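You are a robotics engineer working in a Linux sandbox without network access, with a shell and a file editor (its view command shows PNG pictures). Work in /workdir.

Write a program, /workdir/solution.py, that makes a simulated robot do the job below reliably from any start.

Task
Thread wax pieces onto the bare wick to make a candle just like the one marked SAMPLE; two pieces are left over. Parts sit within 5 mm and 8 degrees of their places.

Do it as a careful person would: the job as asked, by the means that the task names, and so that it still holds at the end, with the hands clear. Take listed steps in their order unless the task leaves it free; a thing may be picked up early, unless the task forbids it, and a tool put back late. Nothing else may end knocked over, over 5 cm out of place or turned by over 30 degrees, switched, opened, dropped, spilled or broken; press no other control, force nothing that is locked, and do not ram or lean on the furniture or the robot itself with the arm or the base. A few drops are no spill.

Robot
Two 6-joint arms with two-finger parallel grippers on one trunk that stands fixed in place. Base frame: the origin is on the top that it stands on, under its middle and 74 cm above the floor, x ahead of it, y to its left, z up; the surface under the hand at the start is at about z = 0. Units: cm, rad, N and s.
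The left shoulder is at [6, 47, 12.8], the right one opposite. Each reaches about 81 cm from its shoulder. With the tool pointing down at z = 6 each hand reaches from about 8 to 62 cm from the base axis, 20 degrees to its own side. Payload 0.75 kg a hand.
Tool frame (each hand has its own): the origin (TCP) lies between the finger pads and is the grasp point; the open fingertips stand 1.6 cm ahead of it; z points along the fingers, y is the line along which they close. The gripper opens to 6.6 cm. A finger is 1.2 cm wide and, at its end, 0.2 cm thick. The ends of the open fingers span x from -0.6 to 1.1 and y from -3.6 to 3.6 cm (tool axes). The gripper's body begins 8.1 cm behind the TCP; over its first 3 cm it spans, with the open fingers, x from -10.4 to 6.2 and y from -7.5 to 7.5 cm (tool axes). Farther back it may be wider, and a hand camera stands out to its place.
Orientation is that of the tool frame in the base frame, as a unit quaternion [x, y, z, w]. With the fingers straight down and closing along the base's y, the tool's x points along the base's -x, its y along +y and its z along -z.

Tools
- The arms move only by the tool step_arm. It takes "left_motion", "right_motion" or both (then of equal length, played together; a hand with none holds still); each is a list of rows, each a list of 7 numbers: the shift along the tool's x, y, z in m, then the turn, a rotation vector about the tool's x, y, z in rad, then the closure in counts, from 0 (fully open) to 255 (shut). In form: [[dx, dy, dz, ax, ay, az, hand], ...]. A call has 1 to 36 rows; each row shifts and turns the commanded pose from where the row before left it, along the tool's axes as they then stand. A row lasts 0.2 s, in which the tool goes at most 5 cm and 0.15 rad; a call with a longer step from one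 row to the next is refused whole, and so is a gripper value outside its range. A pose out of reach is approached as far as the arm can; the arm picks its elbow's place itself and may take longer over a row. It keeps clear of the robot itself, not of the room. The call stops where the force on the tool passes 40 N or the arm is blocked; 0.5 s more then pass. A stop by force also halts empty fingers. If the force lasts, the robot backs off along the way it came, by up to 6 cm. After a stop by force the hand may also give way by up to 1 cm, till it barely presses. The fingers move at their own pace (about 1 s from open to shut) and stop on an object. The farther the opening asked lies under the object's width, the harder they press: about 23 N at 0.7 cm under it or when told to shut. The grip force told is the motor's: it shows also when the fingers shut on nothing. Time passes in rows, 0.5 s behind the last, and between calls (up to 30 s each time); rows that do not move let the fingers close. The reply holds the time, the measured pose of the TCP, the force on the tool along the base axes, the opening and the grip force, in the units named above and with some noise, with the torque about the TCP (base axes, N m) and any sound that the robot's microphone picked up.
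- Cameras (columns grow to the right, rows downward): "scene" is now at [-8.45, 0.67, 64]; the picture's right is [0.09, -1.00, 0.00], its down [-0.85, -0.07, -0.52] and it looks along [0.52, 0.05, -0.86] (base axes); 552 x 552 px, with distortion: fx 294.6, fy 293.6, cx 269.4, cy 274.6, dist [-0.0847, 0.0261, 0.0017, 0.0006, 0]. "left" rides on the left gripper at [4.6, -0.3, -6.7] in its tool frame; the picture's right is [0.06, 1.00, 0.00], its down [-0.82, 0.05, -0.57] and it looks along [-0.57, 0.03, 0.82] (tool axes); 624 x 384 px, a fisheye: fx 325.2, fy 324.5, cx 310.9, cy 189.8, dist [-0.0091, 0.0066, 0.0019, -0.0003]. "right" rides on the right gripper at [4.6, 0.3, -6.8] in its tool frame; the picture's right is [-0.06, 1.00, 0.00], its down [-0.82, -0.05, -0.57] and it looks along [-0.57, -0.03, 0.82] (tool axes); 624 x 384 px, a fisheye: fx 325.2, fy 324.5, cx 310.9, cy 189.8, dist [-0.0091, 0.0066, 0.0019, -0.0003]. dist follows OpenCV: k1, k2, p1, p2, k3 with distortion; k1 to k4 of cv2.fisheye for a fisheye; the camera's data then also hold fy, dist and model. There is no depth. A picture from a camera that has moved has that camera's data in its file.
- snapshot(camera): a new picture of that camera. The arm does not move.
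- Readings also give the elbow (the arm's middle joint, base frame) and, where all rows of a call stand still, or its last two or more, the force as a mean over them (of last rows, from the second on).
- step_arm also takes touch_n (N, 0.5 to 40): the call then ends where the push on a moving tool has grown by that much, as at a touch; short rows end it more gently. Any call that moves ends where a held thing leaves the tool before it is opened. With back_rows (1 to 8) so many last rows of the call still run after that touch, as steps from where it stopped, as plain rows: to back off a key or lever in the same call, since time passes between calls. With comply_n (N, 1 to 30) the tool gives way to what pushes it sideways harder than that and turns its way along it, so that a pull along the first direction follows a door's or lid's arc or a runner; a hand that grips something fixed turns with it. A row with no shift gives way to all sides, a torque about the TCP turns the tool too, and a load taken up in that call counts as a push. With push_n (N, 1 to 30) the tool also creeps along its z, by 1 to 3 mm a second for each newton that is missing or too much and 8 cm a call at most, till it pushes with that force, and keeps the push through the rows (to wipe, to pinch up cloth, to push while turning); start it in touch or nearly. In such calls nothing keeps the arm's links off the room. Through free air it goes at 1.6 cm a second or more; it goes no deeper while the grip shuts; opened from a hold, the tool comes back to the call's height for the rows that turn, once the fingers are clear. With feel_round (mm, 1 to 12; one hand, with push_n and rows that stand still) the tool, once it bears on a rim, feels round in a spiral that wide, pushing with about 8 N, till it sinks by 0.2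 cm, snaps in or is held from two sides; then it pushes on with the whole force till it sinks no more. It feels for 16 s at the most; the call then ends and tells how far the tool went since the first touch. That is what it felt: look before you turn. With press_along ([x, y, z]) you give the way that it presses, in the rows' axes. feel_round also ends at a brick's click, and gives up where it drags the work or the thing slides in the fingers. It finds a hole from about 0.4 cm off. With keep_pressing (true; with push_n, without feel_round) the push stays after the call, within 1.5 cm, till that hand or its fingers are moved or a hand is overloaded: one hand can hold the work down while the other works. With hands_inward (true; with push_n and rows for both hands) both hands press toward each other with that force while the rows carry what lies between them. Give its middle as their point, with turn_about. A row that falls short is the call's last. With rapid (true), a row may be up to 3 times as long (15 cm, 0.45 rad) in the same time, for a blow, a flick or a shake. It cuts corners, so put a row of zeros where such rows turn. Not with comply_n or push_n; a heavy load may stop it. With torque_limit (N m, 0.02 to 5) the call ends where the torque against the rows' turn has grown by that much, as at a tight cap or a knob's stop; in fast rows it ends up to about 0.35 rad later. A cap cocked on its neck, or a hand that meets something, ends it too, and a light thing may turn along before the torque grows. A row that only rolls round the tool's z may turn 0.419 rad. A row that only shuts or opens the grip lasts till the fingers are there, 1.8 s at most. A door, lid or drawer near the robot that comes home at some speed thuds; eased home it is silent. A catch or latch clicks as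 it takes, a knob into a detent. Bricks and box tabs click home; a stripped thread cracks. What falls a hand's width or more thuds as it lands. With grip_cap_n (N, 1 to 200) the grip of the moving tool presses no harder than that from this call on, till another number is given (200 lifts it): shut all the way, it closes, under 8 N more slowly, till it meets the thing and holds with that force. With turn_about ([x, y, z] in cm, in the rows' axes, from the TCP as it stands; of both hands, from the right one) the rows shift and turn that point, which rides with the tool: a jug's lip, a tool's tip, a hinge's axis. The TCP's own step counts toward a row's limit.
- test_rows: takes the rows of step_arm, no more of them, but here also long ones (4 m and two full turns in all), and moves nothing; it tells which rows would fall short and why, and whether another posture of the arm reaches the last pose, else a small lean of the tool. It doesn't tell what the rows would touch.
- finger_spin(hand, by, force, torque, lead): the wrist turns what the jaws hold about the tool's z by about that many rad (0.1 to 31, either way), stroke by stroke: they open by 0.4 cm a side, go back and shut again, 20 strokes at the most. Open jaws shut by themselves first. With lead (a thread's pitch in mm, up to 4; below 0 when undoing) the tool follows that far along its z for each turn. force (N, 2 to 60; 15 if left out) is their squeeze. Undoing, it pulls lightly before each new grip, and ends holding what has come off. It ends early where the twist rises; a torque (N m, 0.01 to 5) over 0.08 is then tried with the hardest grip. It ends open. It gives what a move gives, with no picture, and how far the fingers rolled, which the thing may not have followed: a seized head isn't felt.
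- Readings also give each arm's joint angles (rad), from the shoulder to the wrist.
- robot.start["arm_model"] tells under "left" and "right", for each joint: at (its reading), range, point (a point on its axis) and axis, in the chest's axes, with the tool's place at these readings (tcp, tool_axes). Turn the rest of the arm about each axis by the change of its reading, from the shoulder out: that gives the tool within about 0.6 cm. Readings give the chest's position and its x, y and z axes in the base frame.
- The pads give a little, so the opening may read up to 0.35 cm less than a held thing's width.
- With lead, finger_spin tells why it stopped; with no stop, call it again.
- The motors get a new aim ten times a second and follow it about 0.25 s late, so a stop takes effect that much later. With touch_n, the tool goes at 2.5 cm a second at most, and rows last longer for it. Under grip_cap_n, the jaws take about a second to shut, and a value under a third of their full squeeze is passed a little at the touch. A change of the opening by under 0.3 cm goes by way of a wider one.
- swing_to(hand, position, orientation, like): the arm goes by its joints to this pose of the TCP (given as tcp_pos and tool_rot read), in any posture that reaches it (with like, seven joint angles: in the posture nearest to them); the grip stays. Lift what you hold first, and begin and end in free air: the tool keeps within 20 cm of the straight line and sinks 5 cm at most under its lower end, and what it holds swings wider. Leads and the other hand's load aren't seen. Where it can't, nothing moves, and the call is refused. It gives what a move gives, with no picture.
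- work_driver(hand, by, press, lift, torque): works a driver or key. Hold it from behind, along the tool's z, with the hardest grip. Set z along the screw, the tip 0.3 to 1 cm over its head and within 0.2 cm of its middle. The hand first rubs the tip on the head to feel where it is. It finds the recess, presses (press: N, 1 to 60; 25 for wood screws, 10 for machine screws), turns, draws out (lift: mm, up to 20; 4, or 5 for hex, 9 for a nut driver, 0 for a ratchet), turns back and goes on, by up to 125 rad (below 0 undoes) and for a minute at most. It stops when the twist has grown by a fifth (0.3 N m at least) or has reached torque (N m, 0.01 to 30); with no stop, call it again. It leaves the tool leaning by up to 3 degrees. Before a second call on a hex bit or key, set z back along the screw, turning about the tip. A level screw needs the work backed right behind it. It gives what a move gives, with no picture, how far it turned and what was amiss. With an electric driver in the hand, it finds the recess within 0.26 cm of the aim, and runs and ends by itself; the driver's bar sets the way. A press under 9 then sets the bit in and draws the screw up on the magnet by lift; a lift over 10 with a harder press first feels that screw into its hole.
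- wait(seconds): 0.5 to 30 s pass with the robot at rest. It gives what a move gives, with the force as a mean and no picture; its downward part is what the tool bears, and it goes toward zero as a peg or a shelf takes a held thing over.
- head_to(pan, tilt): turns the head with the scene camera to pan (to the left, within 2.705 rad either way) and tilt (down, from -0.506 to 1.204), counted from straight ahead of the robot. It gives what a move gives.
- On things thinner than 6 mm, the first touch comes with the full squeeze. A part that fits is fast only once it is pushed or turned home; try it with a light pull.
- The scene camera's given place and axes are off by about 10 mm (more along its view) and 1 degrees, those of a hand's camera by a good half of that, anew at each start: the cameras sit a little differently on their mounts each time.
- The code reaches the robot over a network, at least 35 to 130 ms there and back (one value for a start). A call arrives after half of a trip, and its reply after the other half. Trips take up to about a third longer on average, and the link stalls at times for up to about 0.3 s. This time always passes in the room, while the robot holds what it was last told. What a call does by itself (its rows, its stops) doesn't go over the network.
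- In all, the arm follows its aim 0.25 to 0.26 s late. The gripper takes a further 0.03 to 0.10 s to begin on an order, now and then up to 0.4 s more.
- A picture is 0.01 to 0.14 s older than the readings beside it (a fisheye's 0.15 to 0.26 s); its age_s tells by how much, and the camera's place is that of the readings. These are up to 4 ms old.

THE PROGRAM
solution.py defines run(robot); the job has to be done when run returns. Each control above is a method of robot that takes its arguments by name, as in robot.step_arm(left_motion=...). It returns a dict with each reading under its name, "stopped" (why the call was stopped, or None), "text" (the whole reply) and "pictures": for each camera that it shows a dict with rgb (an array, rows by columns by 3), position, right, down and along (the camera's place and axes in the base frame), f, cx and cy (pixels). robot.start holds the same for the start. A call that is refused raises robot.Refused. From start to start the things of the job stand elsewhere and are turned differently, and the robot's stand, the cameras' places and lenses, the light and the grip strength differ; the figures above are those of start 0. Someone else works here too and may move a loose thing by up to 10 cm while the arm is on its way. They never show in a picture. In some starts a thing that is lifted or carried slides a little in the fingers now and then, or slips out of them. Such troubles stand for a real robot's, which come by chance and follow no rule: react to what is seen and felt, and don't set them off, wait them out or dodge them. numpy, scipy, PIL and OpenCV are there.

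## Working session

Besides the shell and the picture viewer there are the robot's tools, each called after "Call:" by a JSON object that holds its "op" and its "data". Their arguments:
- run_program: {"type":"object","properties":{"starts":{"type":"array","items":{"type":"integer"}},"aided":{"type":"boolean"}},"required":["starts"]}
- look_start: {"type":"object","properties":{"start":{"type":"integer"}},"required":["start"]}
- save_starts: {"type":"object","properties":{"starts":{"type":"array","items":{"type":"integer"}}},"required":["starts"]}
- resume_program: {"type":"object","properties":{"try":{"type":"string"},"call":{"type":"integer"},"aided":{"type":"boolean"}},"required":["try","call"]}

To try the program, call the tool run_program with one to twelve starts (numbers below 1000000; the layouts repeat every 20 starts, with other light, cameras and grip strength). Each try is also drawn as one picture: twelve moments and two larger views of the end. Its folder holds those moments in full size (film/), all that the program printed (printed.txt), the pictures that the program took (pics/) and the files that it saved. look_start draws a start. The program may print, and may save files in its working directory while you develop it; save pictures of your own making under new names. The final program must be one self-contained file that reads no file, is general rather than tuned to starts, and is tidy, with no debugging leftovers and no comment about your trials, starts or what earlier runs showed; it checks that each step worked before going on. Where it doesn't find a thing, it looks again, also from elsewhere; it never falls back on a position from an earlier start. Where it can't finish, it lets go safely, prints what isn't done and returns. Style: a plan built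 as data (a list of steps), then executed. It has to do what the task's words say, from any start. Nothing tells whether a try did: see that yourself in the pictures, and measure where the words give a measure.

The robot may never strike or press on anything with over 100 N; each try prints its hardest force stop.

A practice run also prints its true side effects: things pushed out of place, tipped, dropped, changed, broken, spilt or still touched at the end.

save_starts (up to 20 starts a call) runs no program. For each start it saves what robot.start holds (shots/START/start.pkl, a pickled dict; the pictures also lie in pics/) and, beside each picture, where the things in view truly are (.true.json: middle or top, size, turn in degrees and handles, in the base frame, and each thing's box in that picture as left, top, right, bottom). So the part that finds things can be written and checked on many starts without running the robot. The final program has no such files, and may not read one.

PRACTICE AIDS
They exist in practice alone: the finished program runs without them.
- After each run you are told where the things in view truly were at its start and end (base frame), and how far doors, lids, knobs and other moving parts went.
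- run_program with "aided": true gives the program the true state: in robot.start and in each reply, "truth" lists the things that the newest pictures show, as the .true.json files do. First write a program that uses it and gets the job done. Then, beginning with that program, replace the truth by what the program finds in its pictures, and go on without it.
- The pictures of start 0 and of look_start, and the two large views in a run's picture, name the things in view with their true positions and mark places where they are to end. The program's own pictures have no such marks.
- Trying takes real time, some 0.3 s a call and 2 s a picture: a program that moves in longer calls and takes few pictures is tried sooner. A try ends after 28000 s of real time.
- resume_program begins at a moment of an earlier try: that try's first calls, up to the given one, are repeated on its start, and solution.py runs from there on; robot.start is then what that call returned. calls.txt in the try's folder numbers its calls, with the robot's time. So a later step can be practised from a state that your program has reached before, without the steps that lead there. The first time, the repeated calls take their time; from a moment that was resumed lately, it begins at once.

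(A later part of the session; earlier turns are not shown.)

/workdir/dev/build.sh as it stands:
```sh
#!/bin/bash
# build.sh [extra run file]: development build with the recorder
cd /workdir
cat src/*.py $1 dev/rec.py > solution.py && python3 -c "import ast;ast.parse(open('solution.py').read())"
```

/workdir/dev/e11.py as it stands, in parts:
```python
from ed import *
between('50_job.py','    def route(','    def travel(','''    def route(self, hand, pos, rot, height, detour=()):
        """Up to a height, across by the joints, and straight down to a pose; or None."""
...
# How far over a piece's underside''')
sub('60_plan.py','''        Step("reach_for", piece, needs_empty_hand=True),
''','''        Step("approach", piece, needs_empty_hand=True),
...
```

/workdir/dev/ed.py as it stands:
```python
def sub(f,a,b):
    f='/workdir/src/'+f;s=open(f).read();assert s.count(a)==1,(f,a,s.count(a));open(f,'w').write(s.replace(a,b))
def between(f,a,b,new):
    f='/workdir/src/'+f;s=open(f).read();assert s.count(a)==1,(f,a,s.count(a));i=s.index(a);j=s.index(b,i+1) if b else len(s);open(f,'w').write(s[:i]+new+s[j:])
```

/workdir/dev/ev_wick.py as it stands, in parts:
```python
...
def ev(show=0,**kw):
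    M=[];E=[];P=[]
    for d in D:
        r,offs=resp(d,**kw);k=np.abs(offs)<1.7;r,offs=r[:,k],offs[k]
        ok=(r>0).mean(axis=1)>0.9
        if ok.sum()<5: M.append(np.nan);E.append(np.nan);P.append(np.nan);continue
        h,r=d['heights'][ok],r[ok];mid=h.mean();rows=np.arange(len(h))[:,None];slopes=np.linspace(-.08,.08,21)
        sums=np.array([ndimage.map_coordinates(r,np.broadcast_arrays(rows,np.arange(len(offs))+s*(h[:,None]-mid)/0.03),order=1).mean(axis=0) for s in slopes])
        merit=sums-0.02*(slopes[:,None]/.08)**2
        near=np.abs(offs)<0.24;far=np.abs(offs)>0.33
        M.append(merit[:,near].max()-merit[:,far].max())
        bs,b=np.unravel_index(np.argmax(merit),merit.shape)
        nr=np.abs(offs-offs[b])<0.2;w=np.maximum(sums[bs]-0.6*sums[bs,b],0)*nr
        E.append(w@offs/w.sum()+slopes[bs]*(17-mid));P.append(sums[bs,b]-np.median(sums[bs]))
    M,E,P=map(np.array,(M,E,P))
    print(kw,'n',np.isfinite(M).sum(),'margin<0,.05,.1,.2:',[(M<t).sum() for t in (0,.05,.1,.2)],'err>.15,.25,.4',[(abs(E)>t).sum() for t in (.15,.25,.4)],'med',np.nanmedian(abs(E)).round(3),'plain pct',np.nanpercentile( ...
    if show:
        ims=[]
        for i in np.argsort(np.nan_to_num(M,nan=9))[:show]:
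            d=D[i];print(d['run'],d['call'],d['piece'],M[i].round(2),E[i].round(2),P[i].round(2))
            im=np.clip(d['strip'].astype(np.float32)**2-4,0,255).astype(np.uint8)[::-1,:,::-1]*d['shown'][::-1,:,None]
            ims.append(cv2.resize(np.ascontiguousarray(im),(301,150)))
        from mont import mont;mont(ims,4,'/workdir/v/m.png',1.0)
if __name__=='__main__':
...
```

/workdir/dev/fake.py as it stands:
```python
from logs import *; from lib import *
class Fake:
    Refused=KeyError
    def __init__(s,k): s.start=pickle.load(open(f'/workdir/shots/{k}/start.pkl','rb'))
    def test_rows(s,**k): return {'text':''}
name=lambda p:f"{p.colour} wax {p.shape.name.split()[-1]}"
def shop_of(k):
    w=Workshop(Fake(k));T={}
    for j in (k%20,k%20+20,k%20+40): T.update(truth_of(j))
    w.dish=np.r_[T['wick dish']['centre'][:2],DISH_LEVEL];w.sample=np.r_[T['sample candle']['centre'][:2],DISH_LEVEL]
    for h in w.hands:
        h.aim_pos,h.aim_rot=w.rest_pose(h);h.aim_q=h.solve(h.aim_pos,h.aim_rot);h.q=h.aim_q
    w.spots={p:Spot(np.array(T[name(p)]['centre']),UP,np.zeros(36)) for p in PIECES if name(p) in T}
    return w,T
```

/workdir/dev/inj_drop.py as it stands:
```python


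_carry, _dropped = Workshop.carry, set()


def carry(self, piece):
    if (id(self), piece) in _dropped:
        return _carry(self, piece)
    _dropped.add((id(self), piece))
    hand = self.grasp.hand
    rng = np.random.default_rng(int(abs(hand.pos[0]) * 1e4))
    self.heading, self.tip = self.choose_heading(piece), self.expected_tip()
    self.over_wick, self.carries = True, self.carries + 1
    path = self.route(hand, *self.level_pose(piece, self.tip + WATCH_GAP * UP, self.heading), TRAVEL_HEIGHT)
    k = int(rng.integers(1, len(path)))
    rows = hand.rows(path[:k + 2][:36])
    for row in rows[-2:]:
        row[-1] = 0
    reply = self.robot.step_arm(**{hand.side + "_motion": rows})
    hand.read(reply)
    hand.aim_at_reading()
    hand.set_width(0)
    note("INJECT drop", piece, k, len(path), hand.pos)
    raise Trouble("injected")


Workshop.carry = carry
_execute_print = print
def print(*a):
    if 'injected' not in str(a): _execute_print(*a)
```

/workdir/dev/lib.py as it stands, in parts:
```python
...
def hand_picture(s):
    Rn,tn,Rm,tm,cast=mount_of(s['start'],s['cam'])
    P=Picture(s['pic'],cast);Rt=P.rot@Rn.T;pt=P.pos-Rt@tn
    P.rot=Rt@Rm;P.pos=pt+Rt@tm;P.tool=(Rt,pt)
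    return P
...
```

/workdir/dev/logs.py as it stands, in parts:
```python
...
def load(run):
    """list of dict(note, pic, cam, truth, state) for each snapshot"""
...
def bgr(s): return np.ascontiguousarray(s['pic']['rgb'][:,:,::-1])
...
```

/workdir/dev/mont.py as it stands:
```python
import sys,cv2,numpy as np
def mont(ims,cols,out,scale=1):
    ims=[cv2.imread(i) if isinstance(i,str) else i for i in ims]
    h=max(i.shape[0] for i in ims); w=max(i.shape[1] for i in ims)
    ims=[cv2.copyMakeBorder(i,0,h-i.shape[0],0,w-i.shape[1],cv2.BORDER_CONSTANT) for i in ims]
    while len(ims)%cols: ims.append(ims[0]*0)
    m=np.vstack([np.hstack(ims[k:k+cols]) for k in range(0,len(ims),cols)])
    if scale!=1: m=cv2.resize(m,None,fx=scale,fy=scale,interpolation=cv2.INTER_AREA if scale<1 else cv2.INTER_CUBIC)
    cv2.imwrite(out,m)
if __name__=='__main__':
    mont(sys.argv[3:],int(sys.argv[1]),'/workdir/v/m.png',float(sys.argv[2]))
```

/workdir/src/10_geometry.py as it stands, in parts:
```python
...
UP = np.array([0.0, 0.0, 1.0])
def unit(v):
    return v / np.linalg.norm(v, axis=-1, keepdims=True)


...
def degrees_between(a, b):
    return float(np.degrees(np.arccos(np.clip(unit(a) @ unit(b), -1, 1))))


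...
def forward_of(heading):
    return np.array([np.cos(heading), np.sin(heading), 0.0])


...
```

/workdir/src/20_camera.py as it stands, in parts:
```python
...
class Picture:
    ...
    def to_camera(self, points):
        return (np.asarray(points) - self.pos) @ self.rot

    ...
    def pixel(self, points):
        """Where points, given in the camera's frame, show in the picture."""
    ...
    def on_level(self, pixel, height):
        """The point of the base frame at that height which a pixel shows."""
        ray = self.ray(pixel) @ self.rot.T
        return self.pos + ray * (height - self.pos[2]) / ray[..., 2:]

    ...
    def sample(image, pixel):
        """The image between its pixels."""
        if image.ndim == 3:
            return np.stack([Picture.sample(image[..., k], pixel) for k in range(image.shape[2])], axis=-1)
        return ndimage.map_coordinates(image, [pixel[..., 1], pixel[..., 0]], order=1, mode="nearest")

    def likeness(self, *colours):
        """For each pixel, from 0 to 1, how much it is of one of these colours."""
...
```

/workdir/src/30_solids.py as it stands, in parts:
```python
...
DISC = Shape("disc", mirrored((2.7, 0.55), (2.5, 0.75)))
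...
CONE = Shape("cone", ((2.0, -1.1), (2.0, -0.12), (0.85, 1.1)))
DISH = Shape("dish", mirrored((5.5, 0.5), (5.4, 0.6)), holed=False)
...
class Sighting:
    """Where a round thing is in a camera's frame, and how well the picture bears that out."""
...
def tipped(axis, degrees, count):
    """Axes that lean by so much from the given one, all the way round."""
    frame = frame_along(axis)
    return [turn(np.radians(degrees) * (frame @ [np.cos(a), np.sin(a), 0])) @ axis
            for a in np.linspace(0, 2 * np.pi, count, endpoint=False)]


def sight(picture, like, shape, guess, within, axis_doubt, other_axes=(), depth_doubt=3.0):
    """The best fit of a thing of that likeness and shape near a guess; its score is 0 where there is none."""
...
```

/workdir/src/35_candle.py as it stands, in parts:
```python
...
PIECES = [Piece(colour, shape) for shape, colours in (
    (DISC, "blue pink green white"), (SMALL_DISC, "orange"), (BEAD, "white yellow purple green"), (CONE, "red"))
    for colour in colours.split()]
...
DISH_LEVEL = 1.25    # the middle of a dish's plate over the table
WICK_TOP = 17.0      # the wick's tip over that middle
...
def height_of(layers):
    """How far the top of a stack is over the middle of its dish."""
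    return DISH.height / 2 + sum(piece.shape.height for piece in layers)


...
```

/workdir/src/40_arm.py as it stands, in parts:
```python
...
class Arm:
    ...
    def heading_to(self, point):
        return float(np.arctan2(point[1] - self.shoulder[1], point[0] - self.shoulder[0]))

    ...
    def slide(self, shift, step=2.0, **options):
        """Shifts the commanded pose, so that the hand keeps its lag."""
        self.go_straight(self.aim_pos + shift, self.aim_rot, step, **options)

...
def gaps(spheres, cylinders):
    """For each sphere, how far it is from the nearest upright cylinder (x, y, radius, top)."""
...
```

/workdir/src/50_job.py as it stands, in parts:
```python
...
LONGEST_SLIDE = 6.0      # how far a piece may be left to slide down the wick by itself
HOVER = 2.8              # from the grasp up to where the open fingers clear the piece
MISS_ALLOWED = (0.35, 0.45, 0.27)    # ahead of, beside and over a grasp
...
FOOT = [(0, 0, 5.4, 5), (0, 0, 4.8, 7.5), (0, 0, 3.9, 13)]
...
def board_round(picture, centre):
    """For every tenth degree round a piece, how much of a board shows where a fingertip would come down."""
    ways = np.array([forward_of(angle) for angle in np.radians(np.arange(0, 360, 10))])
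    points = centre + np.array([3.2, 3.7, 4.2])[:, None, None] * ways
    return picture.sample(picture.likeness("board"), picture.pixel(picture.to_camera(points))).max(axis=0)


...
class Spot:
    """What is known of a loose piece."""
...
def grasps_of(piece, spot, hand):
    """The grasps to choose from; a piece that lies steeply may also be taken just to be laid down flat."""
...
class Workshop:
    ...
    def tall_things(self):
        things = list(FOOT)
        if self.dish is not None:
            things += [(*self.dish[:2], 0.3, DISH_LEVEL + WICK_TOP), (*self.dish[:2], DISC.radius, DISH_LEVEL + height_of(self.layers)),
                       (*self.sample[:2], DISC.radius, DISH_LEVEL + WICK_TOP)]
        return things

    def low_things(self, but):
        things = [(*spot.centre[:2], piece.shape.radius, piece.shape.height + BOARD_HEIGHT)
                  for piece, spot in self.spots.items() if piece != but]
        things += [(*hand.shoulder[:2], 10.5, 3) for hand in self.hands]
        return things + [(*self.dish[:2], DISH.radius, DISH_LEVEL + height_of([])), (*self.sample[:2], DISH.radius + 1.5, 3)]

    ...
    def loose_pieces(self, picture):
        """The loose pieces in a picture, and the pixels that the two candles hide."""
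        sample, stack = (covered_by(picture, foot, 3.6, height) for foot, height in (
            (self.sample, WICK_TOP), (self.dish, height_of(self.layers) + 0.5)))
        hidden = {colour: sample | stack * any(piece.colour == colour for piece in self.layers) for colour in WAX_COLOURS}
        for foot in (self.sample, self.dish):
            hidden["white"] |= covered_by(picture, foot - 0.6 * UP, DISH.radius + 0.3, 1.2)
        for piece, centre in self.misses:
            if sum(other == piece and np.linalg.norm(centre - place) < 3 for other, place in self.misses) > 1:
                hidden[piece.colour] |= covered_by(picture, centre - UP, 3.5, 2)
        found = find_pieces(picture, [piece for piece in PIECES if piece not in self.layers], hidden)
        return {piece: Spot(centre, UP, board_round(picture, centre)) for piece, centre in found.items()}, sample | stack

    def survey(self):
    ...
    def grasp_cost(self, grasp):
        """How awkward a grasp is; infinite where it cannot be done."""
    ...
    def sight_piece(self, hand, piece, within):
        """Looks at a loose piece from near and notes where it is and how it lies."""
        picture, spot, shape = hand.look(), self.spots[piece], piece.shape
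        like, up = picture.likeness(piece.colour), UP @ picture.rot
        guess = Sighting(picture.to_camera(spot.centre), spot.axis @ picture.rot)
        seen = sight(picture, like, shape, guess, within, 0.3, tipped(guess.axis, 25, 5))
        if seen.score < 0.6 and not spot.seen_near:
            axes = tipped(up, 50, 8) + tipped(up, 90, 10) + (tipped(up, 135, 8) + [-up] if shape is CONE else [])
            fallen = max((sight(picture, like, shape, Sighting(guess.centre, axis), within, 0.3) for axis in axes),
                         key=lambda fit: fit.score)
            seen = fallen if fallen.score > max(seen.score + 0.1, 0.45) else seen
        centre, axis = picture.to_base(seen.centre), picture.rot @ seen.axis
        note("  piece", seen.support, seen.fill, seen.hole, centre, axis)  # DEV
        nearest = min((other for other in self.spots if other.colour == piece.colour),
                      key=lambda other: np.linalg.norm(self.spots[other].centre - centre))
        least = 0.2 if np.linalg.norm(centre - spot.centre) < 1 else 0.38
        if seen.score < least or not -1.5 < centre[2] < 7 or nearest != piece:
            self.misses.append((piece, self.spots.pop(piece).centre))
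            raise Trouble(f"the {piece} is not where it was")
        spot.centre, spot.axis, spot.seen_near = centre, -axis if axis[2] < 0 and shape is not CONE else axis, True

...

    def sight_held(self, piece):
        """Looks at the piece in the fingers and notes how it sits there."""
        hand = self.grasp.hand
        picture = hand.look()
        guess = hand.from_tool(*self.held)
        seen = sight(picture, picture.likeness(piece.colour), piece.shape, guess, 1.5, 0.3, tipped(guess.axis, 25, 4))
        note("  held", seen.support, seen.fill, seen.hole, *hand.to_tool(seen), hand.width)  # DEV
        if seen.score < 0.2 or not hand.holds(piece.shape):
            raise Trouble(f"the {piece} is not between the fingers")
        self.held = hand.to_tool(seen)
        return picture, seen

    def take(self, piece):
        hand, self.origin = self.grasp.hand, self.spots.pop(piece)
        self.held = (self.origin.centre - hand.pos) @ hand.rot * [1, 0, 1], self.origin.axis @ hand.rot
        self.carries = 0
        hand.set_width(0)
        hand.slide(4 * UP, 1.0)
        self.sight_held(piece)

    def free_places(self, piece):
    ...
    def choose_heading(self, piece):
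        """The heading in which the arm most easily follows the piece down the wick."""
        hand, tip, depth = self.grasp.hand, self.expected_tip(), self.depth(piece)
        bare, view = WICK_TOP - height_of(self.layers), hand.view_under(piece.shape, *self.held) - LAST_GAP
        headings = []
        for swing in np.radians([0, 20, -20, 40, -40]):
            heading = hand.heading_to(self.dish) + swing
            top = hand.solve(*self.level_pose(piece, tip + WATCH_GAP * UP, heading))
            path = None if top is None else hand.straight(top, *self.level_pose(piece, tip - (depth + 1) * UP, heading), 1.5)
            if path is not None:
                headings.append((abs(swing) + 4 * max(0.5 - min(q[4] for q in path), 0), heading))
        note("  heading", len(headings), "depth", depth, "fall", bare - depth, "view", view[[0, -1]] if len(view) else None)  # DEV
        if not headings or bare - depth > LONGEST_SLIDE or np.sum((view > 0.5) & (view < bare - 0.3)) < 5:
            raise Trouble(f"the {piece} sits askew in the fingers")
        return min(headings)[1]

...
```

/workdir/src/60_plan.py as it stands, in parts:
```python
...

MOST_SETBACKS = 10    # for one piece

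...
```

```bash
cd /workdir/dev; python3 - <<'E'
from logs import *
ims=[]
for run,cs in (('022_start17',(49,51)),('022_start3',(559,637,684,710)),('022_start0',None)):
    L={s['call']:s for s in load(run)}
    if cs is None:
        cs=[c for c,s in L.items() if 60<c<128 and any(t.startswith('piece') for t in s['after'])][:1]+[128,129]
    for c in cs:
        im=bgr(L[c]);cv2.putText(im,run[4:]+' '+str(c)+' '+L[c]['cam'],(3,im.shape[0]-6),0,.6,(255,255,255),2);ims.append(im)
        if run!='022_start17': print(run,c,[(k,o['centre']) for k,o in L[c]['truth'].items() if ('cone' in k if '3' in run else 'blue' in k)])
mont(ims,3,'/workdir/v/m.png',0.75)
E
sed -n '/INJECT drop blue/,/TROUBLE thread/p' ../runs/022_start0/notes.txt | grep "piece\|grasp choice\|held\|heading\|TROUBLE\|put down" | cut -c1-120 | head -24
```

```text
022_start3 559 [('red wax cone', [24.8, -3.0, 1.4])]
022_start3 637 [('red wax cone', [24.9, -2.8, 1.4])]
022_start3 684 []
022_start3 710 [('red wax cone', [16.4, -0.7, 1.4])]
022_start0 61 [('blue wax disc', [22.0, 2.7, 2.7])]
022_start0 128 [('blue wax disc', [29.8, 2.3, 16.9])]
022_start0 129 [('blue wax disc', [29.8, 2.3, 16.9])]
  43 TROUBLE carry injected
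  58   grasp choice right cost 4.63 swing -45.00 lean 37.00
  61   piece 1.00 0.97 1.00 [20.94  4.72  3.18] [0.87 0.49 0.03]
  61   grasp choice right cost 10.13 swing -45.00 lean 116.52
  64   piece 1.00 0.97 1.00 [21.51  4.58  3.17] [0.88 0.46 0.04]
  67   piece 0.98 0.97 1.00 [21.26  4.31  3.14] [0.89 0.46 0.04]
  70   piece 0.98 0.97 1.00 [21.28  4.11  3.02] [0.88 0.47 0.04]
  72   piece 0.96 0.96 1.00 [21.1   4.07  3.03] [0.88 0.46 0.05]
  77   piece 1.00 0.97 1.00 [21.28  4.11  3.07] [0.88 0.47 0.04]
  79   piece 0.93 0.96 1.00 [21.06  4.08  3.05] [0.88 0.48 0.05]
  82   held 0.96 0.96 1.00 [ 0.41 -0.02  1.35] [-0.9   0.    0.44] 5.24
  82   heading 2 depth 16.10 fall 0.30 view [1.6 3.6]
  87   held 0.92 0.92 0.00 [ 0.39 -0.02  1.36] [-0.89  0.01  0.45] 5.24
  90   held 0.92 0.91 0.00 [ 0.39 -0.02  1.36] [-0.89  0.    0.45] 5.24
  95   held 0.93 0.90 0.00 [ 0.39 -0.02  1.36] [-0.89  0.    0.45] 5.24
  98   held 0.91 0.89 0.00 [ 0.39 -0.02  1.35] [-0.89  0.    0.45] 5.24
 102   held 0.94 0.89 0.00 [ 0.39 -0.02  1.36] [-0.89  0.    0.45] 5.24
 107   held 0.92 0.89 0.00 [ 0.4  -0.03  1.35] [-0.89  0.01  0.45] 5.24
 110   held 0.94 0.89 0.00 [ 0.39 -0.02  1.36] [-0.89  0.    0.45] 5.24
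 113   held 0.93 0.92 0.00 [ 0.4  -0.02  1.35] [-0.89  0.01  0.45] 5.24
 113   heading 2 depth 16.10 fall 0.30 view [1.6 3.6]
 117   held 0.98 0.92 0.00 [ 0.39 -0.02  1.36] [-0.89  0.    0.45] 5.24
 120   held 0.94 0.89 0.00 [ 0.4  -0.02  1.34] [-0.89  0.01  0.45] 5.24
 123   held 0.95 0.91 0.10 [ 0.38 -0.02  1.35] [-0.92 -0.    0.4 ] 5.24
```

View /workdir/v/m.png

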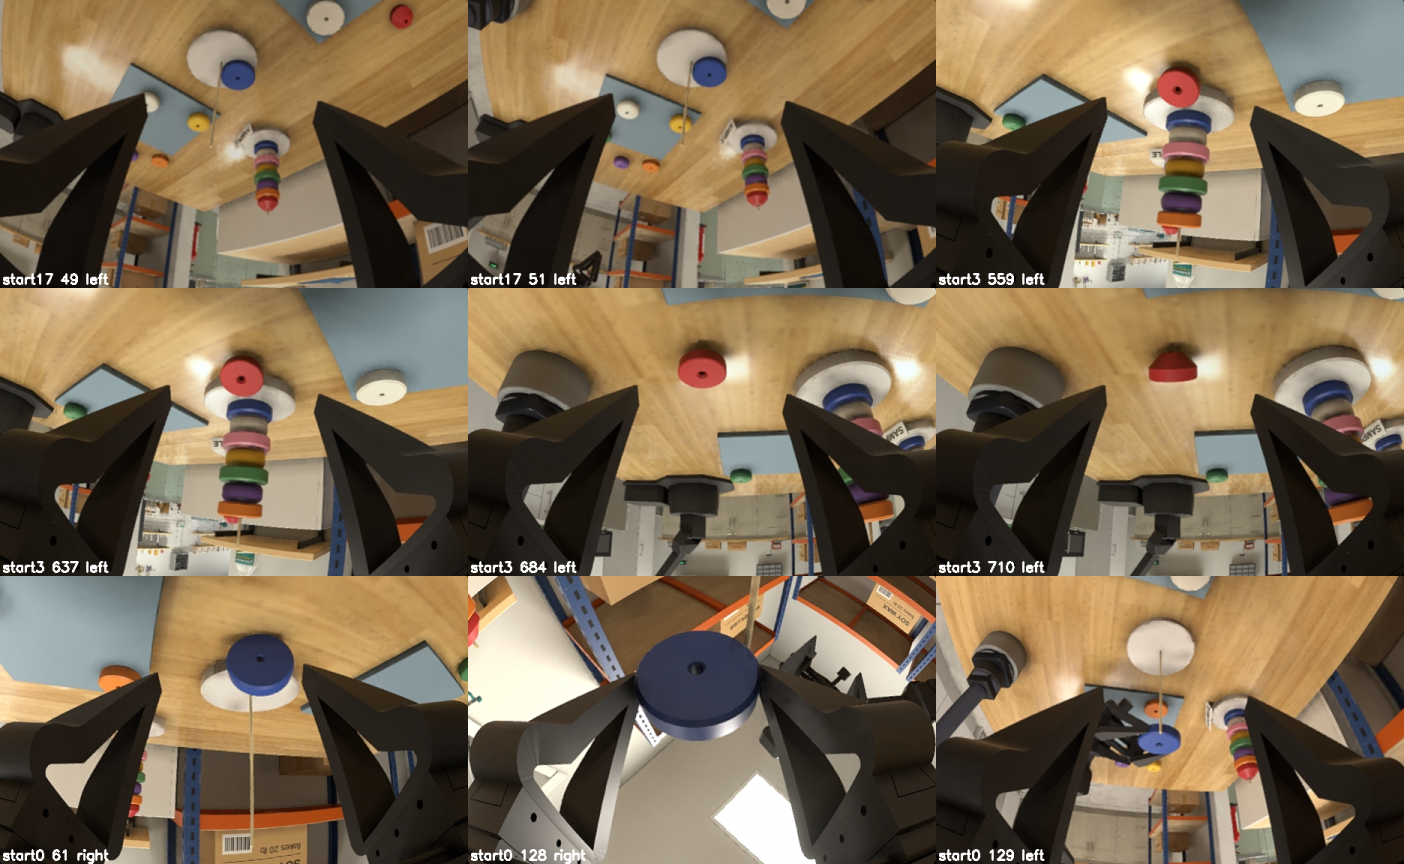

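```bash
cd /workdir/dev; cat t47.py; python3 - <<'E'
from fake import *
w,T=shop_of(17)
print({k:(o['centre'],o.get('size')) for k,o in T.items()})
E
```

```text
from fake import *
import time
w,T=shop_of(5);p=PIECES[0];w.spots={};print(w.dish,w.sample,[h.shoulder for h in w.hands])
P=np.array([o['centre'][:2] for k in range(20) for n,o in truth_of(k).items() if 'wax' in n and 'board' not in n])
ys=np.arange(57,-3,-3)
print('    ',' '.join('%3d'%y for y in ys))
for x in range(63,-16,-3):
    row=[]
    for y in ys:
        w.spots[p]=Spot(np.array([x,y,.75]),UP,np.zeros(36));c=np.inf
        if np.linalg.norm(np.abs(P)*[0,1]+P*[1,0]-[x,y],axis=1).min()>11: row.append('   ');continue
        for h in w.hands:
            for g in sorted(grasps_of(p,w.spots[p],h),key=lambda g:abs(g.heading-h.heading_to(w.spots[p].centre))):
                c=min(c,w.grasp_cost(g))
                if c<6: break
            if c<6: break
        row.append('  X' if c==np.inf else '  .' if c<6 else '%3d'%c)
    print('%4d'%x,' '.join(row))
{'wick dish': ([33.3, -0.3, 8.9], [11.0, 11.0, 17.9]), 'blue wax disc': ([46.6, 4.3, 0.8], [5.4, 5.4, 1.5]), 'white wax bead': ([28.0, -15.8, 2.0], [4.4, 4.4, 2.2]), 'pink wax disc': ([14.9, 7.7, 0.8], [5.4, 5.4, 1.5]), 'yellow wax bead': ([38.6, -14.2, 2.0], [4.4, 4.4, 2.2]), 'green wax disc': ([28.3, 16.4, 1.7], [5.4, 5.4, 1.5]), 'purple wax bead': ([32.4, -38.3, 1.1], [4.4, 4.4, 2.2]), 'orange wax disc': ([40.1, -35.6, 0.8], [4.8, 4.8, 1.5]), 'red wax cone': ([46.9, 26.0, 1.1], [4.0, 4.0, 2.2]), 'colour board': ([31.5, -21.0, 0.5], [20.0, 20.0, 0.9]), 'white wax disc': ([38.6, 15.9, 1.7], [5.4, 5.4, 1.5]), 'green wax bead': ([25.1, -27.4, 2.0], [4.4, 4.4, 2.2]), 'sample candle': ([53.9, -11.2, 8.9], [11.0, 11.9, 17.9]), 'wax board': ([32.2, 22.3, 0.5],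 [20.0, 20.0, 0.9])}
```

```bash
cd /workdir/dev; cat > t50.py <<'E'
from fake import *
from multiprocessing import Pool
def best(w,p):
    c=np.inf
    G=[g for h in w.hands for g in grasps_of(p,w.spots[p],h)]
    for g in sorted(G,key=lambda g:abs(g.heading-g.hand.heading_to(w.spots[p].centre))+np.linalg.norm(w.spots[p].centre-g.hand.shoulder)/25):
        c=min(c,w.grasp_cost(g))
        if c<7: break
    return c
def one(k):
    cv2.setNumThreads(1)
    w,T=shop_of(k);rng=np.random.default_rng(k);out=[]
    for p in [p for p in w.spots if str(p) not in ('white disc','green bead')]:
        home=w.spots[p].centre.copy()
        for _ in range(4):
            for _ in range(50):
                c=home+rng.uniform(5,10)*forward_of(rng.uniform(0,7))
                if gaps(np.r_[c[:2],-5,p.shape.radius][None],[(*t[:3],30) for t in w.low_things(p)+FOOT])[0]>0.5: break
            else: continue
            w.spots[p].centre=c;out.append((k,str(p),c,best(w,p)))
        w.spots[p].centre=home
    return [o+(np.linalg.norm((o[2]-w.dish)[:2]),np.linalg.norm((o[2]-w.sample)[:2])) for o in out]
with Pool(2) as P: D=sum(P.map(one,range(20)),[])
c=np.array([d[3] for d in D]);print(len(D),[(t,int((c>t).sum())) for t in (7,10,15,1e3)])
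for d in D:
    if d[3]>12: print(d[0],d[1],d[2].round(1),*np.round(d[3:],1))
E
time python3 t50.py
```

```text
640 [(7, 2), (10, 0), (15, 0), (1000.0, 0)]
real	0m9.483s
user	0m17.596s
sys	0m0.290s
```

```bash
cd /workdir/dev; cat > t51.py <<'E'
from logs import *; from lib import *
import re
from multiprocessing import Pool
vec=lambda t:[np.array(v.split(),float) for v in re.findall(r'\[([^\]]*)\]',t)]
def one(run):
    cv2.setNumThreads(1);out=[]
    try: L=load(run)
    except Exception: return []
    for s in L:
        step=s['note'].get('text','')
        for t in s['after']:
            if t.startswith('held') and s['call'] in TAKE[run] or t.startswith('piece') and s['call'] in LOOK[run]:
                P=hand_picture(s);c,a=vec(t)[:2]
                if t.startswith('held'): c,a=P.tool[0]@c+P.tool[1],P.tool[0]@a
                g=Sighting(P.to_camera(c),unit(a)@P.rot);like=P.likeness('red')
                f=[sight(P,like,CONE,Sighting(g.centre,k*g.axis),1.5,0.3,tipped(k*g.axis,25,4)).score for k in (1,-1)]
                out.append((run,s['call'],t[:5],round(a[2],2),*np.round(f,2)))
    return out
runs=[d.split('/')[-1] for pat in sys.argv[1:] for d in sorted(glob.glob('/workdir/runs/%s_start*'%pat))]
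TAKE={};LOOK={}
for r in runs:
    TAKE[r]=set();LOOK[r]=set();cur=''
    for l in open(f'/workdir/runs/{r}/notes.txt'):
        if '== ' in l: cur=l
        if 'take red' in cur and '  held' in l: TAKE[r].add(int(l.split()[0]))
        if 'approach red' in cur and '  piece' in l: LOOK[r].add(int(l.split()[0]));cur=''
with Pool(2) as p: D=sum(p.map(one,runs),[])
for kind in ('held ','piece'):
    S=[d for d in D if d[2]==kind];print(kind,len(S),np.percentile([d[4] for d in S],[0,10,50]),np.percentile([d[4]-d[5] for d in S],[10,50]))
    for d in S:
        if d[4]-d[5]<0.1: print('  ',d[0],d[1],*d[3:])
E
python3 t51.py 019 020 021 022
```

```text
held  48 [0.39 0.71 0.81] [0.27 0.33]
   022_start3 655 0.91 0.44 0.74
piece 40 [0.65 0.85 0.88] [0.23 0.27]
   022_start3 637 0.91 0.66 0.82
```

```bash
cd /workdir/dev; python3 - <<'E'
from ed import *
sub('50_job.py','if seen.score < 0.6 and not spot.seen_near:','if not spot.seen_near and seen.score < (0.8 if shape is CONE else 0.6):')
sub('50_job.py','''    def sight_held(self, piece):
        """Looks at the piece in the fingers and notes how it sits there."""''','''    def sight_held(self, piece, either_way_up=False):
        """Looks at the piece in the fingers and notes how it sits there."""''')
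sub('50_job.py','''        seen = sight(picture, picture.likeness(piece.colour), piece.shape, guess, 1.5, 0.3, tipped(guess.axis, 25, 4))
''','''        axes = tipped(guess.axis, 25, 4) + ([-guess.axis] if either_way_up else [])
        seen = sight(picture, picture.likeness(piece.colour), piece.shape, guess, 1.5, 0.3, axes)
''')
sub('50_job.py','''        hand.slide(4 * UP, 1.0)
        self.sight_held(piece)
''','''        hand.slide(4 * UP, 1.0)
        self.sight_held(piece, either_way_up=piece.shape is CONE)
''')
sub('50_job.py','''        if not headings or bare - depth > LONGEST_SLIDE or np.sum((view > 0.5) & (view < bare - 0.3)) < 5:
''','''        steep, in_view = degrees_between(self.held[1], -UP) > STEEPEST_HOLD, np.sum((view > 0.5) & (view < bare - 0.3)) >= 5
        if steep or not headings or not in_view or bare - depth > LONGEST_SLIDE:
''')
sub('50_job.py','''HOVER = 2.8 ''','''STEEPEST_HOLD = 65       # degrees between the fingers and a held piece's axis
HOVER = 2.8 ''')
sub('50_job.py','''            things += [(*self.dish[:2], 0.3, DISH_LEVEL + WICK_TOP), (*self.dish[:2], DISC.radius, DISH_LEVEL + height_of(self.layers)),
                       (*self.sample[:2], DISC.radius, DISH_LEVEL + WICK_TOP)]
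''','''            things += [(*self.dish[:2], 0.3, DISH_LEVEL + WICK_TOP), (*self.sample[:2], DISC.radius, DISH_LEVEL + WICK_TOP)]
        if self.layers:
            things += [(*self.dish[:2], DISC.radius, DISH_LEVEL + height_of(self.layers))]
''')
sub('50_job.py','''        return {piece: Spot(centre, UP, board_round(picture, centre)) for piece, centre in found.items()}, sample | stack
''','''        for piece, centre in found.items():
            level = DISH_LEVEL + height_of([]) + piece.shape.height / 2
            on_dish = picture.on_level(picture.pixel(picture.to_camera(centre)), level)
            if any(np.linalg.norm((on_dish - foot)[:2]) < DISH.radius for foot in (self.sample, self.dish)):
                found[piece] = on_dish
        return {piece: Spot(centre, UP, board_round(picture, centre)) for piece, centre in found.items()}, sample | stack
''')
sub('60_plan.py','MOST_SETBACKS = 10','MOST_SETBACKS = 14')
E
cat > t52.py <<'E'
from fake import *
from t50b import best
for k in (17,2,10):
    w,T=shop_of(k)
    for layers,p,r,z in (([],PIECES[0],3.0,2.6),([],PIECES[0],4.5,2.6),(PIECES[:1],PIECES[5],5.0,2.95),(PIECES[:1]+PIECES[5:6],PIECES[1],5.4,2.6),(PIECES[:3]+PIECES[4:8],PIECES[9],4.8,2.95),(PIECES[:3]+PIECES[5:8],PIECES[4],8,0.75)):
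        w.layers=list(layers);old=dict(w.spots);row=[]
        for q in layers: w.spots.pop(q,None)
        for a in range(0,360,30):
            w.spots[p]=Spot(np.r_[w.dish[:2],z]+r*forward_of(np.radians(a)),UP,np.zeros(36));row.append(best(w,p))
        w.spots=old;print(k,len(layers),p,r,np.round(row,0))
E
sed -n '/^def best/,/return c$/p' t50.py | sed '1i from fake import *' > t50b.py; time python3 t52.py
```

```text
17 0 blue disc 3.0 [8. 7. 7. 6. 6. 6. 6. 6. 6. 6. 6. 8.]
17 0 blue disc 4.5 [8. 7. 6. 6. 6. 7. 6. 6. 6. 7. 6. 7.]
17 1 white bead 5.0 [inf  6.  7.  6.  7.  6.  7.  6.  7.  7.  7.  8.]
17 2 pink disc 5.4 [11.  7.  7.  7.  6.  7.  7.  7.  6.  7.  7.  8.]
17 7 red cone 4.8 [inf  7.  7.  6.  7.  6.  7.  6.  7.  6.  7.  9.]
17 6 orange small disc 8 [18.  6.  5.  5.  5.  5.  5.  5.  5.  5.  5. 11.]
2 0 blue disc 3.0 [ 7.  7.  7.  7.  8. 12.  8.  7.  6.  6.  6.  7.]
2 0 blue disc 4.5 [7. 6. 6. 6. 6. 7. 8. 6. 7. 7. 6. 6.]
2 1 white bead 5.0 [ 6.  6.  5.  6.  6. inf inf  5.  6.  6.  5.  7.]
2 2 pink disc 5.4 [ 7.  6.  5.  6.  6. inf inf  6.  6.  6.  5.  6.]
2 7 red cone 4.8 [ 7.  7.  6.  6.  8. inf inf  6.  6.  6.  6.  7.]
2 6 orange small disc 8 [ 6.  5.  5.  5.  5. 22. inf  6.  6.  6.  6.  5.]
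10 0 blue disc 3.0 [ 7.  7.  5.  5.  7. 10.  9.  7.  6.  6.  6.  6.]
10 0 blue disc 4.5 [7. 6. 6. 7. 6. 7. 8. 6. 7. 7. 6. 6.]
10 1 white bead 5.0 [ 6.  7.  5.  6.  6. 10. inf  5.  6.  6.  5.  7.]
10 2 pink disc 5.4 [ 7.  6.  5.  6.  6. 11. inf  6.  6.  6.  5.  6.]
10 7 red cone 4.8 [ 7.  7.  6.  7.  7. 11. inf  6.  7.  7.  6.  7.]
10 6 orange small disc 8 [ 6.  5.  5.  5.  5. 20. inf  6.  6.  6.  6.  5.]
real	0m44.201s
user	0m44.278s
sys	0m0.080s
```

```bash
cd /workdir/dev; sed -i 's/k = int(rng.integers(1, len(path)))/k = int(rng.integers(int(len(path) * 0.55) if rng.random() < 0.7 else 1, len(path)))/' inj_drop.py; ./build.sh dev/inj_drop.py; rm -rf ../runs/018_*
```

```text
(no output)
```

Call:
{"op": "run_program", "data": {"starts": [17,2,5,10,14,19], "aided": true}}

```text
start 17: the program ran to its end; ended at 1072 s after 650 calls; force stops 0; side effects: none; picture: runs/023_start17/film.png
truly, at the start (base frame, cm): wick dish middle [33.3, -0.3, 8.9], turned -30.0 degrees; blue wax disc middle [46.6, 4.3, 0.8], turned 34.0 degrees; white wax bead middle [28.0, -15.8, 2.0], turned 171.0 degrees; pink wax disc middle [14.9, 7.7, 0.8], turned -72.0 degrees; yellow wax bead middle [38.6, -14.2, 2.0], turned -14.0 degrees; green wax disc middle [28.3, 16.4, 1.7], turned 41.0 degrees; purple wax bead middle [32.4, -38.3, 1.1], turned 100.0 degrees; orange wax disc middle [40.1, -35.6, 0.8], turned 50.0 degrees; red wax cone middle [46.9, 26.0, 1.1], turned -97.0 degrees; colour board middle [31.5, -21.0, 0.5], turned -90.0 degrees; white wax disc middle [38.6, 15.9, 1.7], turned -90.0 degrees; green wax bead middle [25.1, -27.4, 2.0], turned -90.0 degrees; sample candle middle [53.9, -11.2, 8.9], turned -76.0 degrees; wax board middle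 [32.2, 22.3, 0.5], turned -90.0 degrees
truly, at the end (base frame, cm): wick dish middle [33.3, -0.2, 8.9], turned -30.0 degrees; blue wax disc middle [33.2, -0.1, 2.5], turned 55.0 degrees; white wax bead middle [33.3, -0.1, 4.4], turned -67.0 degrees; pink wax disc middle [33.3, -0.3, 6.2], turned -78.0 degrees; yellow wax bead middle [33.4, -0.2, 8.1], turned -38.0 degrees; green wax disc middle [33.4, -0.2, 9.9], turned 84.0 degrees; purple wax bead middle [33.4, -0.2, 11.8], turned 100.0 degrees; orange wax disc middle [33.4, -0.1, 13.6], turned 72.0 degrees; red wax cone middle [33.4, -0.1, 15.5], turned -140.0 degrees; green wax bead middle [25.1, -27.4, 2.0], turned -90.0 degrees; wax board middle [32.2, 22.3, 0.5], turned -90.0 degrees; colour board middle [31.5, -21.0, 0.5], turned -90.0 degrees; white wax disc middle [38.6, 15.9, 1.7], turned -90.0 degrees; sample candle middle [53.9, -11.2, 8.9], turned -76.0 degrees
carry: the white bead sits askew in the fingers
The candle matches the sample.

start 2: the program ran to its end; ended at 779 s after 416 calls; force stops 0; side effects: none; picture: runs/023_start2/film.png
truly, at the start (base frame, cm): wick dish middle [17.8, -3.1, 8.9], turned -178.0 degrees; blue wax disc middle [20.6, -36.6, 1.4], turned -76.0 degrees; white wax bead middle [18.8, 10.0, 2.0], turned -168.0 degrees; pink wax disc middle [44.9, 25.6, 0.8], turned 124.0 degrees; yellow wax bead middle [30.9, -2.8, 1.1], turned -98.0 degrees; green wax disc middle [-0.5, 27.4, 0.8], turned -122.0 degrees; purple wax bead middle [43.1, -35.1, 1.1], turned 48.0 degrees; orange wax disc middle [13.1, -23.3, 1.7], turned -102.0 degrees; red wax cone middle [18.0, 18.6, 2.0], turned -88.0 degrees; sample candle middle [45.8, -21.1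, 8.9], turned -86.0 degrees; white wax disc middle [27.4, 9.8, 1.7], turned -84.0 degrees; colour board middle [19.2, -25.8, 0.5], turned -87.0 degrees; wax board middle [20.3, 15.5, 0.5], turned -84.0 degrees; green wax bead middle [13.2, -32.5, 2.0], turned -87.0 degrees
truly, at the end (base frame, cm): wick dish middle [17.8, -3.1, 8.9], turned -178.0 degrees; blue wax disc middle [17.8, -3.1, 2.6], turned 60.0 degrees; white wax bead middle [17.7, -3.2, 4.4], turned 66.0 degrees; pink wax disc middle [17.8, -3.1, 6.3], turned 32.0 degrees; yellow wax bead middle [17.8, -3.2, 8.1], turned -103.0 degrees; green wax disc middle [11.6, 0.5, 1.7], turned 31.0 degrees; purple wax bead middle [43.1, -35.1, 1.1], turned 48.0 degrees; orange wax disc middle [13.1, -23.3, 1.7], turned -102.0 degrees; red wax cone middle [18.0, 18.6, 2.0], turned -88.0 degrees; green wax bead middle [13.2, -32.5, 2.0], turned -87.0 degrees; sample candle middle [45.8, -21.1, 8.9], turned -86.0 degrees; colour board middle [19.2, -25.8, 0.5], turned -87.0 degrees; wax board middle [20.3, 15.5, 0.5], turned -84.0 degrees; white wax disc middle [27.4, 9.8, 1.7], turned -84.0 degrees
approach: no hand gets at the green disc
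approach: no hand gets at the green disc
approach: no hand gets at the green disc
approach: no hand gets at the green disc
approach: no hand gets at the green disc
approach: no hand gets at the green disc
approach: no hand gets at the green disc
approach: no hand gets at the green disc
approach: no hand gets at the green disc
approach: no hand gets at the green disc
approach: no hand gets at the green disc
approach: no hand gets at the green disc
approach: no hand gets at the green disc
Not done: still to be threaded are the green disc, the purple bead, the orange small disc, the red cone.

start 5: the program ran to its end; ended at 977 s after 628 calls; force stops 0; side effects: none; picture: runs/023_start5/film.png
truly, at the start (base frame, cm): wick dish middle [24.1, 5.0, 8.9], turned -87.0 degrees; blue wax disc middle [37.9, 3.9, 0.8], turned -63.0 degrees; white wax bead middle [25.5, 17.2, 2.0], turned -90.0 degrees; pink wax disc middle [26.0, 42.7, 0.8], turned -46.0 degrees; yellow wax bead middle [15.2, -11.8, 1.6], turned -53.0 degrees; green wax disc middle [17.6, 24.3, 1.7], turned -29.0 degrees; purple wax bead middle [42.8, -24.6, 1.1], turned 74.0 degrees; orange wax disc middle [22.0, -34.7, 0.8], turned -38.0 degrees; red wax cone middle [42.7, 18.1, 1.1], turned -2.0 degrees; white wax disc middle [32.9, 19.6, 1.7], turned -90.0 degrees; colour board middle [26.5, -16.0, 0.5], turned -90.0 degrees; wax board middle [26.5, 26.0, 0.5], turned -90.0 degrees; green wax bead middle [20.1, -22.4, 2.0], turned -90.0 degrees; sample candle middle [51.0, -0.2, 8.9], turned -66.0 degrees
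truly, at the end (base frame, cm): wick dish middle [24.1, 5.0, 8.9], turned -87.0 degrees; blue wax disc middle [24.2, 5.0, 2.5], turned -58.0 degrees; white wax bead middle [24.2, 5.0, 4.4], turned 169.0 degrees; pink wax disc middle [24.2, 5.1, 6.2], turned -43.0 degrees; yellow wax bead middle [24.2, 5.0, 8.1], turned -52.0 degrees; green wax disc middle [24.2, 5.0, 9.9], turned -55.0 degrees; purple wax bead middle [24.2, 5.0, 11.8], turned 110.0 degrees; orange wax disc middle [24.2, 5.0, 13.6], turned -12.0 degrees; red wax cone middle [24.2, 4.9, 15.5], turned -96.0 degrees; wax board middle [26.5, 26.0, 0.5], turned -90.0 degrees; white wax disc middle [32.9, 19.6, 1.7], turned -90.0 degrees; green wax bead middle [20.1, -22.4, 2.0], turned -90.0 degrees; colour board middle [26.5, -16.0, 0.5], turned -90.0 degrees
The candle matches the sample.

start 10: the program ran to its end; ended at 562 s after 295 calls; force stops 0; side effects: none; picture: runs/023_start10/film.png
truly, at the start (base frame, cm): wick dish middle [17.9, -2.6, 8.9], turned -166.0 degrees; blue wax disc middle [31.5, -5.5, 0.8], turned -10.0 degrees; white wax bead middle [35.1, 23.9, 2.0], turned 55.0 degrees; pink wax disc middle [9.8, 18.4, 0.8], turned -33.0 degrees; yellow wax bead middle [38.1, -15.9, 1.7], turned 34.0 degrees; green wax disc middle [23.1, 35.0, 0.8], turned 152.0 degrees; purple wax bead middle [10.5, -22.8, 1.1], turned 156.0 degrees; orange wax disc middle [31.2, -42.8, 0.8], turned -78.0 degrees; red wax cone middle [40.5, -3.6, 1.1], turned -154.0 degrees; white wax disc middle [34.8, 9.8, 1.7], turned -93.0 degrees; wax board middle [28.7, 16.5, 0.5], turned -93.0 degrees; sample candle middle [50.2, -18.9, 8.9], turned -105.0 degrees; colour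 board middle [27.2, -24.9, 0.5], turned -90.0 degrees; green wax bead middle [20.7, -31.3, 2.0], turned -90.0 degrees
truly, at the end (base frame, cm): wick dish middle [17.9, -2.6, 8.9], turned -166.0 degrees; blue wax disc middle [17.9, -2.5, 2.6], turned -29.0 degrees; white wax bead middle [20.9, -0.8, 3.8], turned 71.0 degrees; pink wax disc middle [9.8, 18.4, 0.8], turned -33.0 degrees; yellow wax bead middle [38.1, -15.9, 1.7], turned 34.0 degrees; green wax disc middle [23.1, 35.0, 0.8], turned 152.0 degrees; purple wax bead middle [10.5, -22.8, 1.1], turned 156.0 degrees; orange wax disc middle [31.2, -42.8, 0.8], turned -78.0 degrees; red wax cone middle [40.5, -3.6, 1.1], turned -154.0 degrees; green wax bead middle [20.7, -31.3, 2.0], turned -90.0 degrees; colour board middle [27.2, -24.9, 0.5], turned -90.0 degrees; sample candle middle [50.2, -18.9, 8.9], turned -105.0 degrees; wax board middle [28.7, 16.5, 0.5], turned -93.0 degrees; white wax disc middle [34.8, 9.8, 1.7], turned -93.0 degrees
approach: the white bead is not where it was
approach: the white bead is not where it was
approach: the white bead is not where it was
approach: the white bead is not where it was
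approach: the white bead is not where it was
approach: the white bead is not where it was
approach: the white bead is not where it was
approach: the white bead is not where it was
reach_round: the fingers do not get round the white bead
take: the white bead is not between the fingers
reach_round: the fingers do not get round the white bead
approach: the white bead is not where it was
approach: the white bead is not where it was
Not done: still to be threaded are the white bead, the pink disc, the yellow bead, the green disc, the purple bead, the orange small disc, the red cone.

start 14: the program ran to its end; ended at 998 s after 615 calls; force stops 0; side effects: none; picture: runs/023_start14/film.png
truly, at the start (base frame, cm): wick dish middle [29.4, -7.0, 8.9], turned -109.0 degrees; blue wax disc middle [43.3, -37.0, 0.8], turned 132.0 degrees; white wax bead middle [19.8, 15.9, 2.0], turned 104.0 degrees; pink wax disc middle [45.4, 23.3, 0.8], turned -20.0 degrees; yellow wax bead middle [9.1, -7.6, 1.1], turned -151.0 degrees; green wax disc middle [29.8, 32.8, 0.8], turned -87.0 degrees; purple wax bead middle [28.6, -24.0, 2.0], turned -56.0 degrees; orange wax disc middle [14.5, -0.3, 0.8], turned -177.0 degrees; red wax cone middle [32.6, 21.8, 2.0], turned -134.0 degrees; white wax disc middle [32.9, 9.6, 1.7], turned -90.0 degrees; wax board middle [26.5, 16.0, 0.5], turned -90.0 degrees; sample candle middle [48.8, -22.9, 8.9], turned -58.0 degrees; colour board middle [25.7, -27.5, 0.5], turned -89.0 degrees; green wax bead middle [19.4, -34.0, 2.0], turned -89.0 degrees
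truly, at the end (base frame, cm): wick dish middle [29.5, -6.9, 8.9], turned -108.0 degrees; blue wax disc middle [29.5, -6.8, 2.5], turned -173.0 degrees; white wax bead middle [29.4, -6.9, 4.4], turned 76.0 degrees; pink wax disc middle [29.5, -6.9, 6.2], turned -84.0 degrees; yellow wax bead middle [29.5, -7.0, 8.1], turned -122.0 degrees; green wax disc middle [29.4, -6.8, 9.9], turned 173.0 degrees; purple wax bead middle [29.6, -6.9, 11.8], turned 26.0 degrees; orange wax disc middle [29.5, -6.9, 13.6], turned -46.0 degrees; red wax cone middle [29.6, -6.9, 15.5], turned -124.0 degrees; green wax bead middle [19.3, -34.6, 2.0], turned -88.0 degrees; colour board middle [25.7, -27.5, 0.5], turned -89.0 degrees; sample candle middle [48.8, -22.9, 8.9], turned -58.0 degrees; wax board middle [26.4, 16.6, 0.5], turned -90.0 degrees; white wax disc middle [32.8, 10.2, 1.7], turned -90.0 degrees
reach_round: the yellow bead is not where it was
The candle matches the sample.

start 19: the program ran to its end; ended at 1000 s after 627 calls; force stops 0; side effects: none; picture: runs/023_start19/film.png
truly, at the start (base frame, cm): wick dish middle [23.4, 2.2, 8.9], turned -77.0 degrees; blue wax disc middle [24.6, -37.0, 0.8], turned 137.0 degrees; white wax bead middle [1.3, 29.8, 1.1], turned 150.0 degrees; pink wax disc middle [43.1, 11.4, 0.8], turned 18.0 degrees; yellow wax bead middle [25.2, -20.2, 2.0], turned -90.0 degrees; green wax disc middle [41.8, 3.7, 0.8], turned 90.0 degrees; purple wax bead middle [45.5, -25.0, 1.1], turned 117.0 degrees; orange wax disc middle [10.1, -7.1, 0.8], turned 117.0 degrees; red wax cone middle [12.7, 9.7, 1.1], turned -171.0 degrees; white wax disc middle [32.9, 14.6, 1.7], turned -90.0 degrees; sample candle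 middle [47.8, -12.9, 8.9], turned -78.0 degrees; wax board middle [26.5, 21.0, 0.5], turned -90.0 degrees; colour board middle [25.2, -20.2, 0.5], turned -90.0 degrees; green wax bead middle [18.7, -26.6, 2.0], turned -90.0 degrees
truly, at the end (base frame, cm): wick dish middle [23.4, 2.2, 8.9], turned -77.0 degrees; blue wax disc middle [23.3, 2.2, 2.5], turned -138.0 degrees; white wax bead middle [23.5, 2.1, 4.4], turned -77.0 degrees; pink wax disc middle [23.5, 2.2, 6.2], turned -15.0 degrees; yellow wax bead middle [23.4, 2.2, 8.1], turned -119.0 degrees; green wax disc middle [23.5, 2.3, 9.9], turned 128.0 degrees; purple wax bead middle [23.5, 2.3, 11.8], turned 144.0 degrees; orange wax disc middle [23.5, 2.2, 13.6], turned 64.0 degrees; red wax cone middle [23.4, 2.3, 15.5], turned -142.0 degrees; green wax bead middle [18.7, -26.6, 2.0], turned -90.0 degrees; wax board middle [26.5, 21.0, 0.5], turned -90.0 degrees; colour board middle [25.2, -20.2, 0.5], turned -90.0 degrees; white wax disc middle [32.9, 14.6, 1.7], turned -90.0 degrees; sample candle middle [47.8, -12.9, 8.9], turned -78.0 degrees
reach_round: the orange small disc is not where it was
carry: the red cone sits askew in the fingers
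The candle matches the sample.
```

```bash
cd /workdir/dev; sed -n '/INJECT drop white/,$p' ../runs/023_start10/notes.txt | grep "INJECT\| piece \|TROUBLE\|survey\|held" | sed "s/survey.*\('white bead[^']*'\).*/survey \1/" | cut -c1-110 | grep -v "== \|TROUBLE approach" | head -24; python3 - <<'E'
from logs import *
ims=[]
L=load('023_start10');S=[s for s in L if any(t.startswith('piece') for t in s['after']) and s['call']>90]
pick=[[s for s in L if s['cam']=='scene'][-1]]+[s for s in L if s['call']>90 and any(t.startswith('top') for t in s['after'])][1:2]+[S[0],S[1],S[8]]
L=load('023_start2');pick+=[[s for s in L if s['cam']=='scene'][-1]]
for s in pick:
    im=bgr(s)
    if s['cam']=='scene': im=cv2.resize(im[230:422,120:432],(624,384),interpolation=cv2.INTER_CUBIC)
    cv2.putText(im,s['run'][4:]+' '+str(s['call'])+' '+s['cam'],(3,im.shape[0]-6),0,.6,(255,255,255),2);ims.append(im)
mont(ims,3,'/workdir/v/m.png',0.75)
E
```

```text
 117 INJECT drop white bead 18 20 [18.68 -1.59 24.42]
 117 TROUBLE carry injected
 122 survey 'white bead [ 59. -51.]'
 135   piece 0.30 1.00 0.00 [ 61.24 -54.06   5.5 ] [0.64 0.03 0.77]
 137 survey 'white bead [ 59. -51.]'
 140   piece 0.33 0.99 0.00 [ 62.08 -54.24   4.17] [0.52 0.03 0.86]
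 142 survey 'white bead [2. 8.]'
 145   piece 0.48 0.93 0.00 [3.02 8.63 5.06] [ 0.22 -0.31  0.92]
 147 survey 'white bead [2. 8.]'
 150   piece 0.51 0.82 0.00 [ 4.5  10.3   6.51] [ 0.05 -0.34  0.94]
 152 survey 'white bead [-5.  6.]'
 155   piece 0.76 0.92 0.00 [-10.56  13.15   7.05] [ 0.1  -0.15  0.98]
 157 survey 'white bead [ 53. -46.]'
 160   piece 0.47 0.97 0.00 [ 51.97 -48.18   6.41] [0.42 0.04 0.91]
 162 survey 'white bead [-5.  6.]'
 165   piece 0.75 0.93 0.00 [-10.6   13.01   7.  ] [ 0.09 -0.15  0.98]
 168   piece 0.19 0.48 0.00 [-10.    10.35  10.12] [ 0.38 -0.18  0.91]
 171 survey 'white bead [-5.  6.]'
 174   piece 0.76 0.93 0.00 [-10.6   13.24   7.11] [ 0.12 -0.17  0.98]
 176 survey 'white bead [35. 11.]'
 179   piece 0.81 0.98 0.00 [34.82  7.37  3.55] [-0.06  0.16  0.99]
 183   piece 0.79 0.98 0.00 [34.69  7.93  3.48] [-0.06  0.16  0.99]
 185   piece 0.82 0.99 0.00 [34.7   8.65  3.37] [-0.05  0.14  0.99]
 189   piece 0.84 0.99 0.00 [34.74  8.75  3.3 ] [-0.05  0.13  0.99]
```

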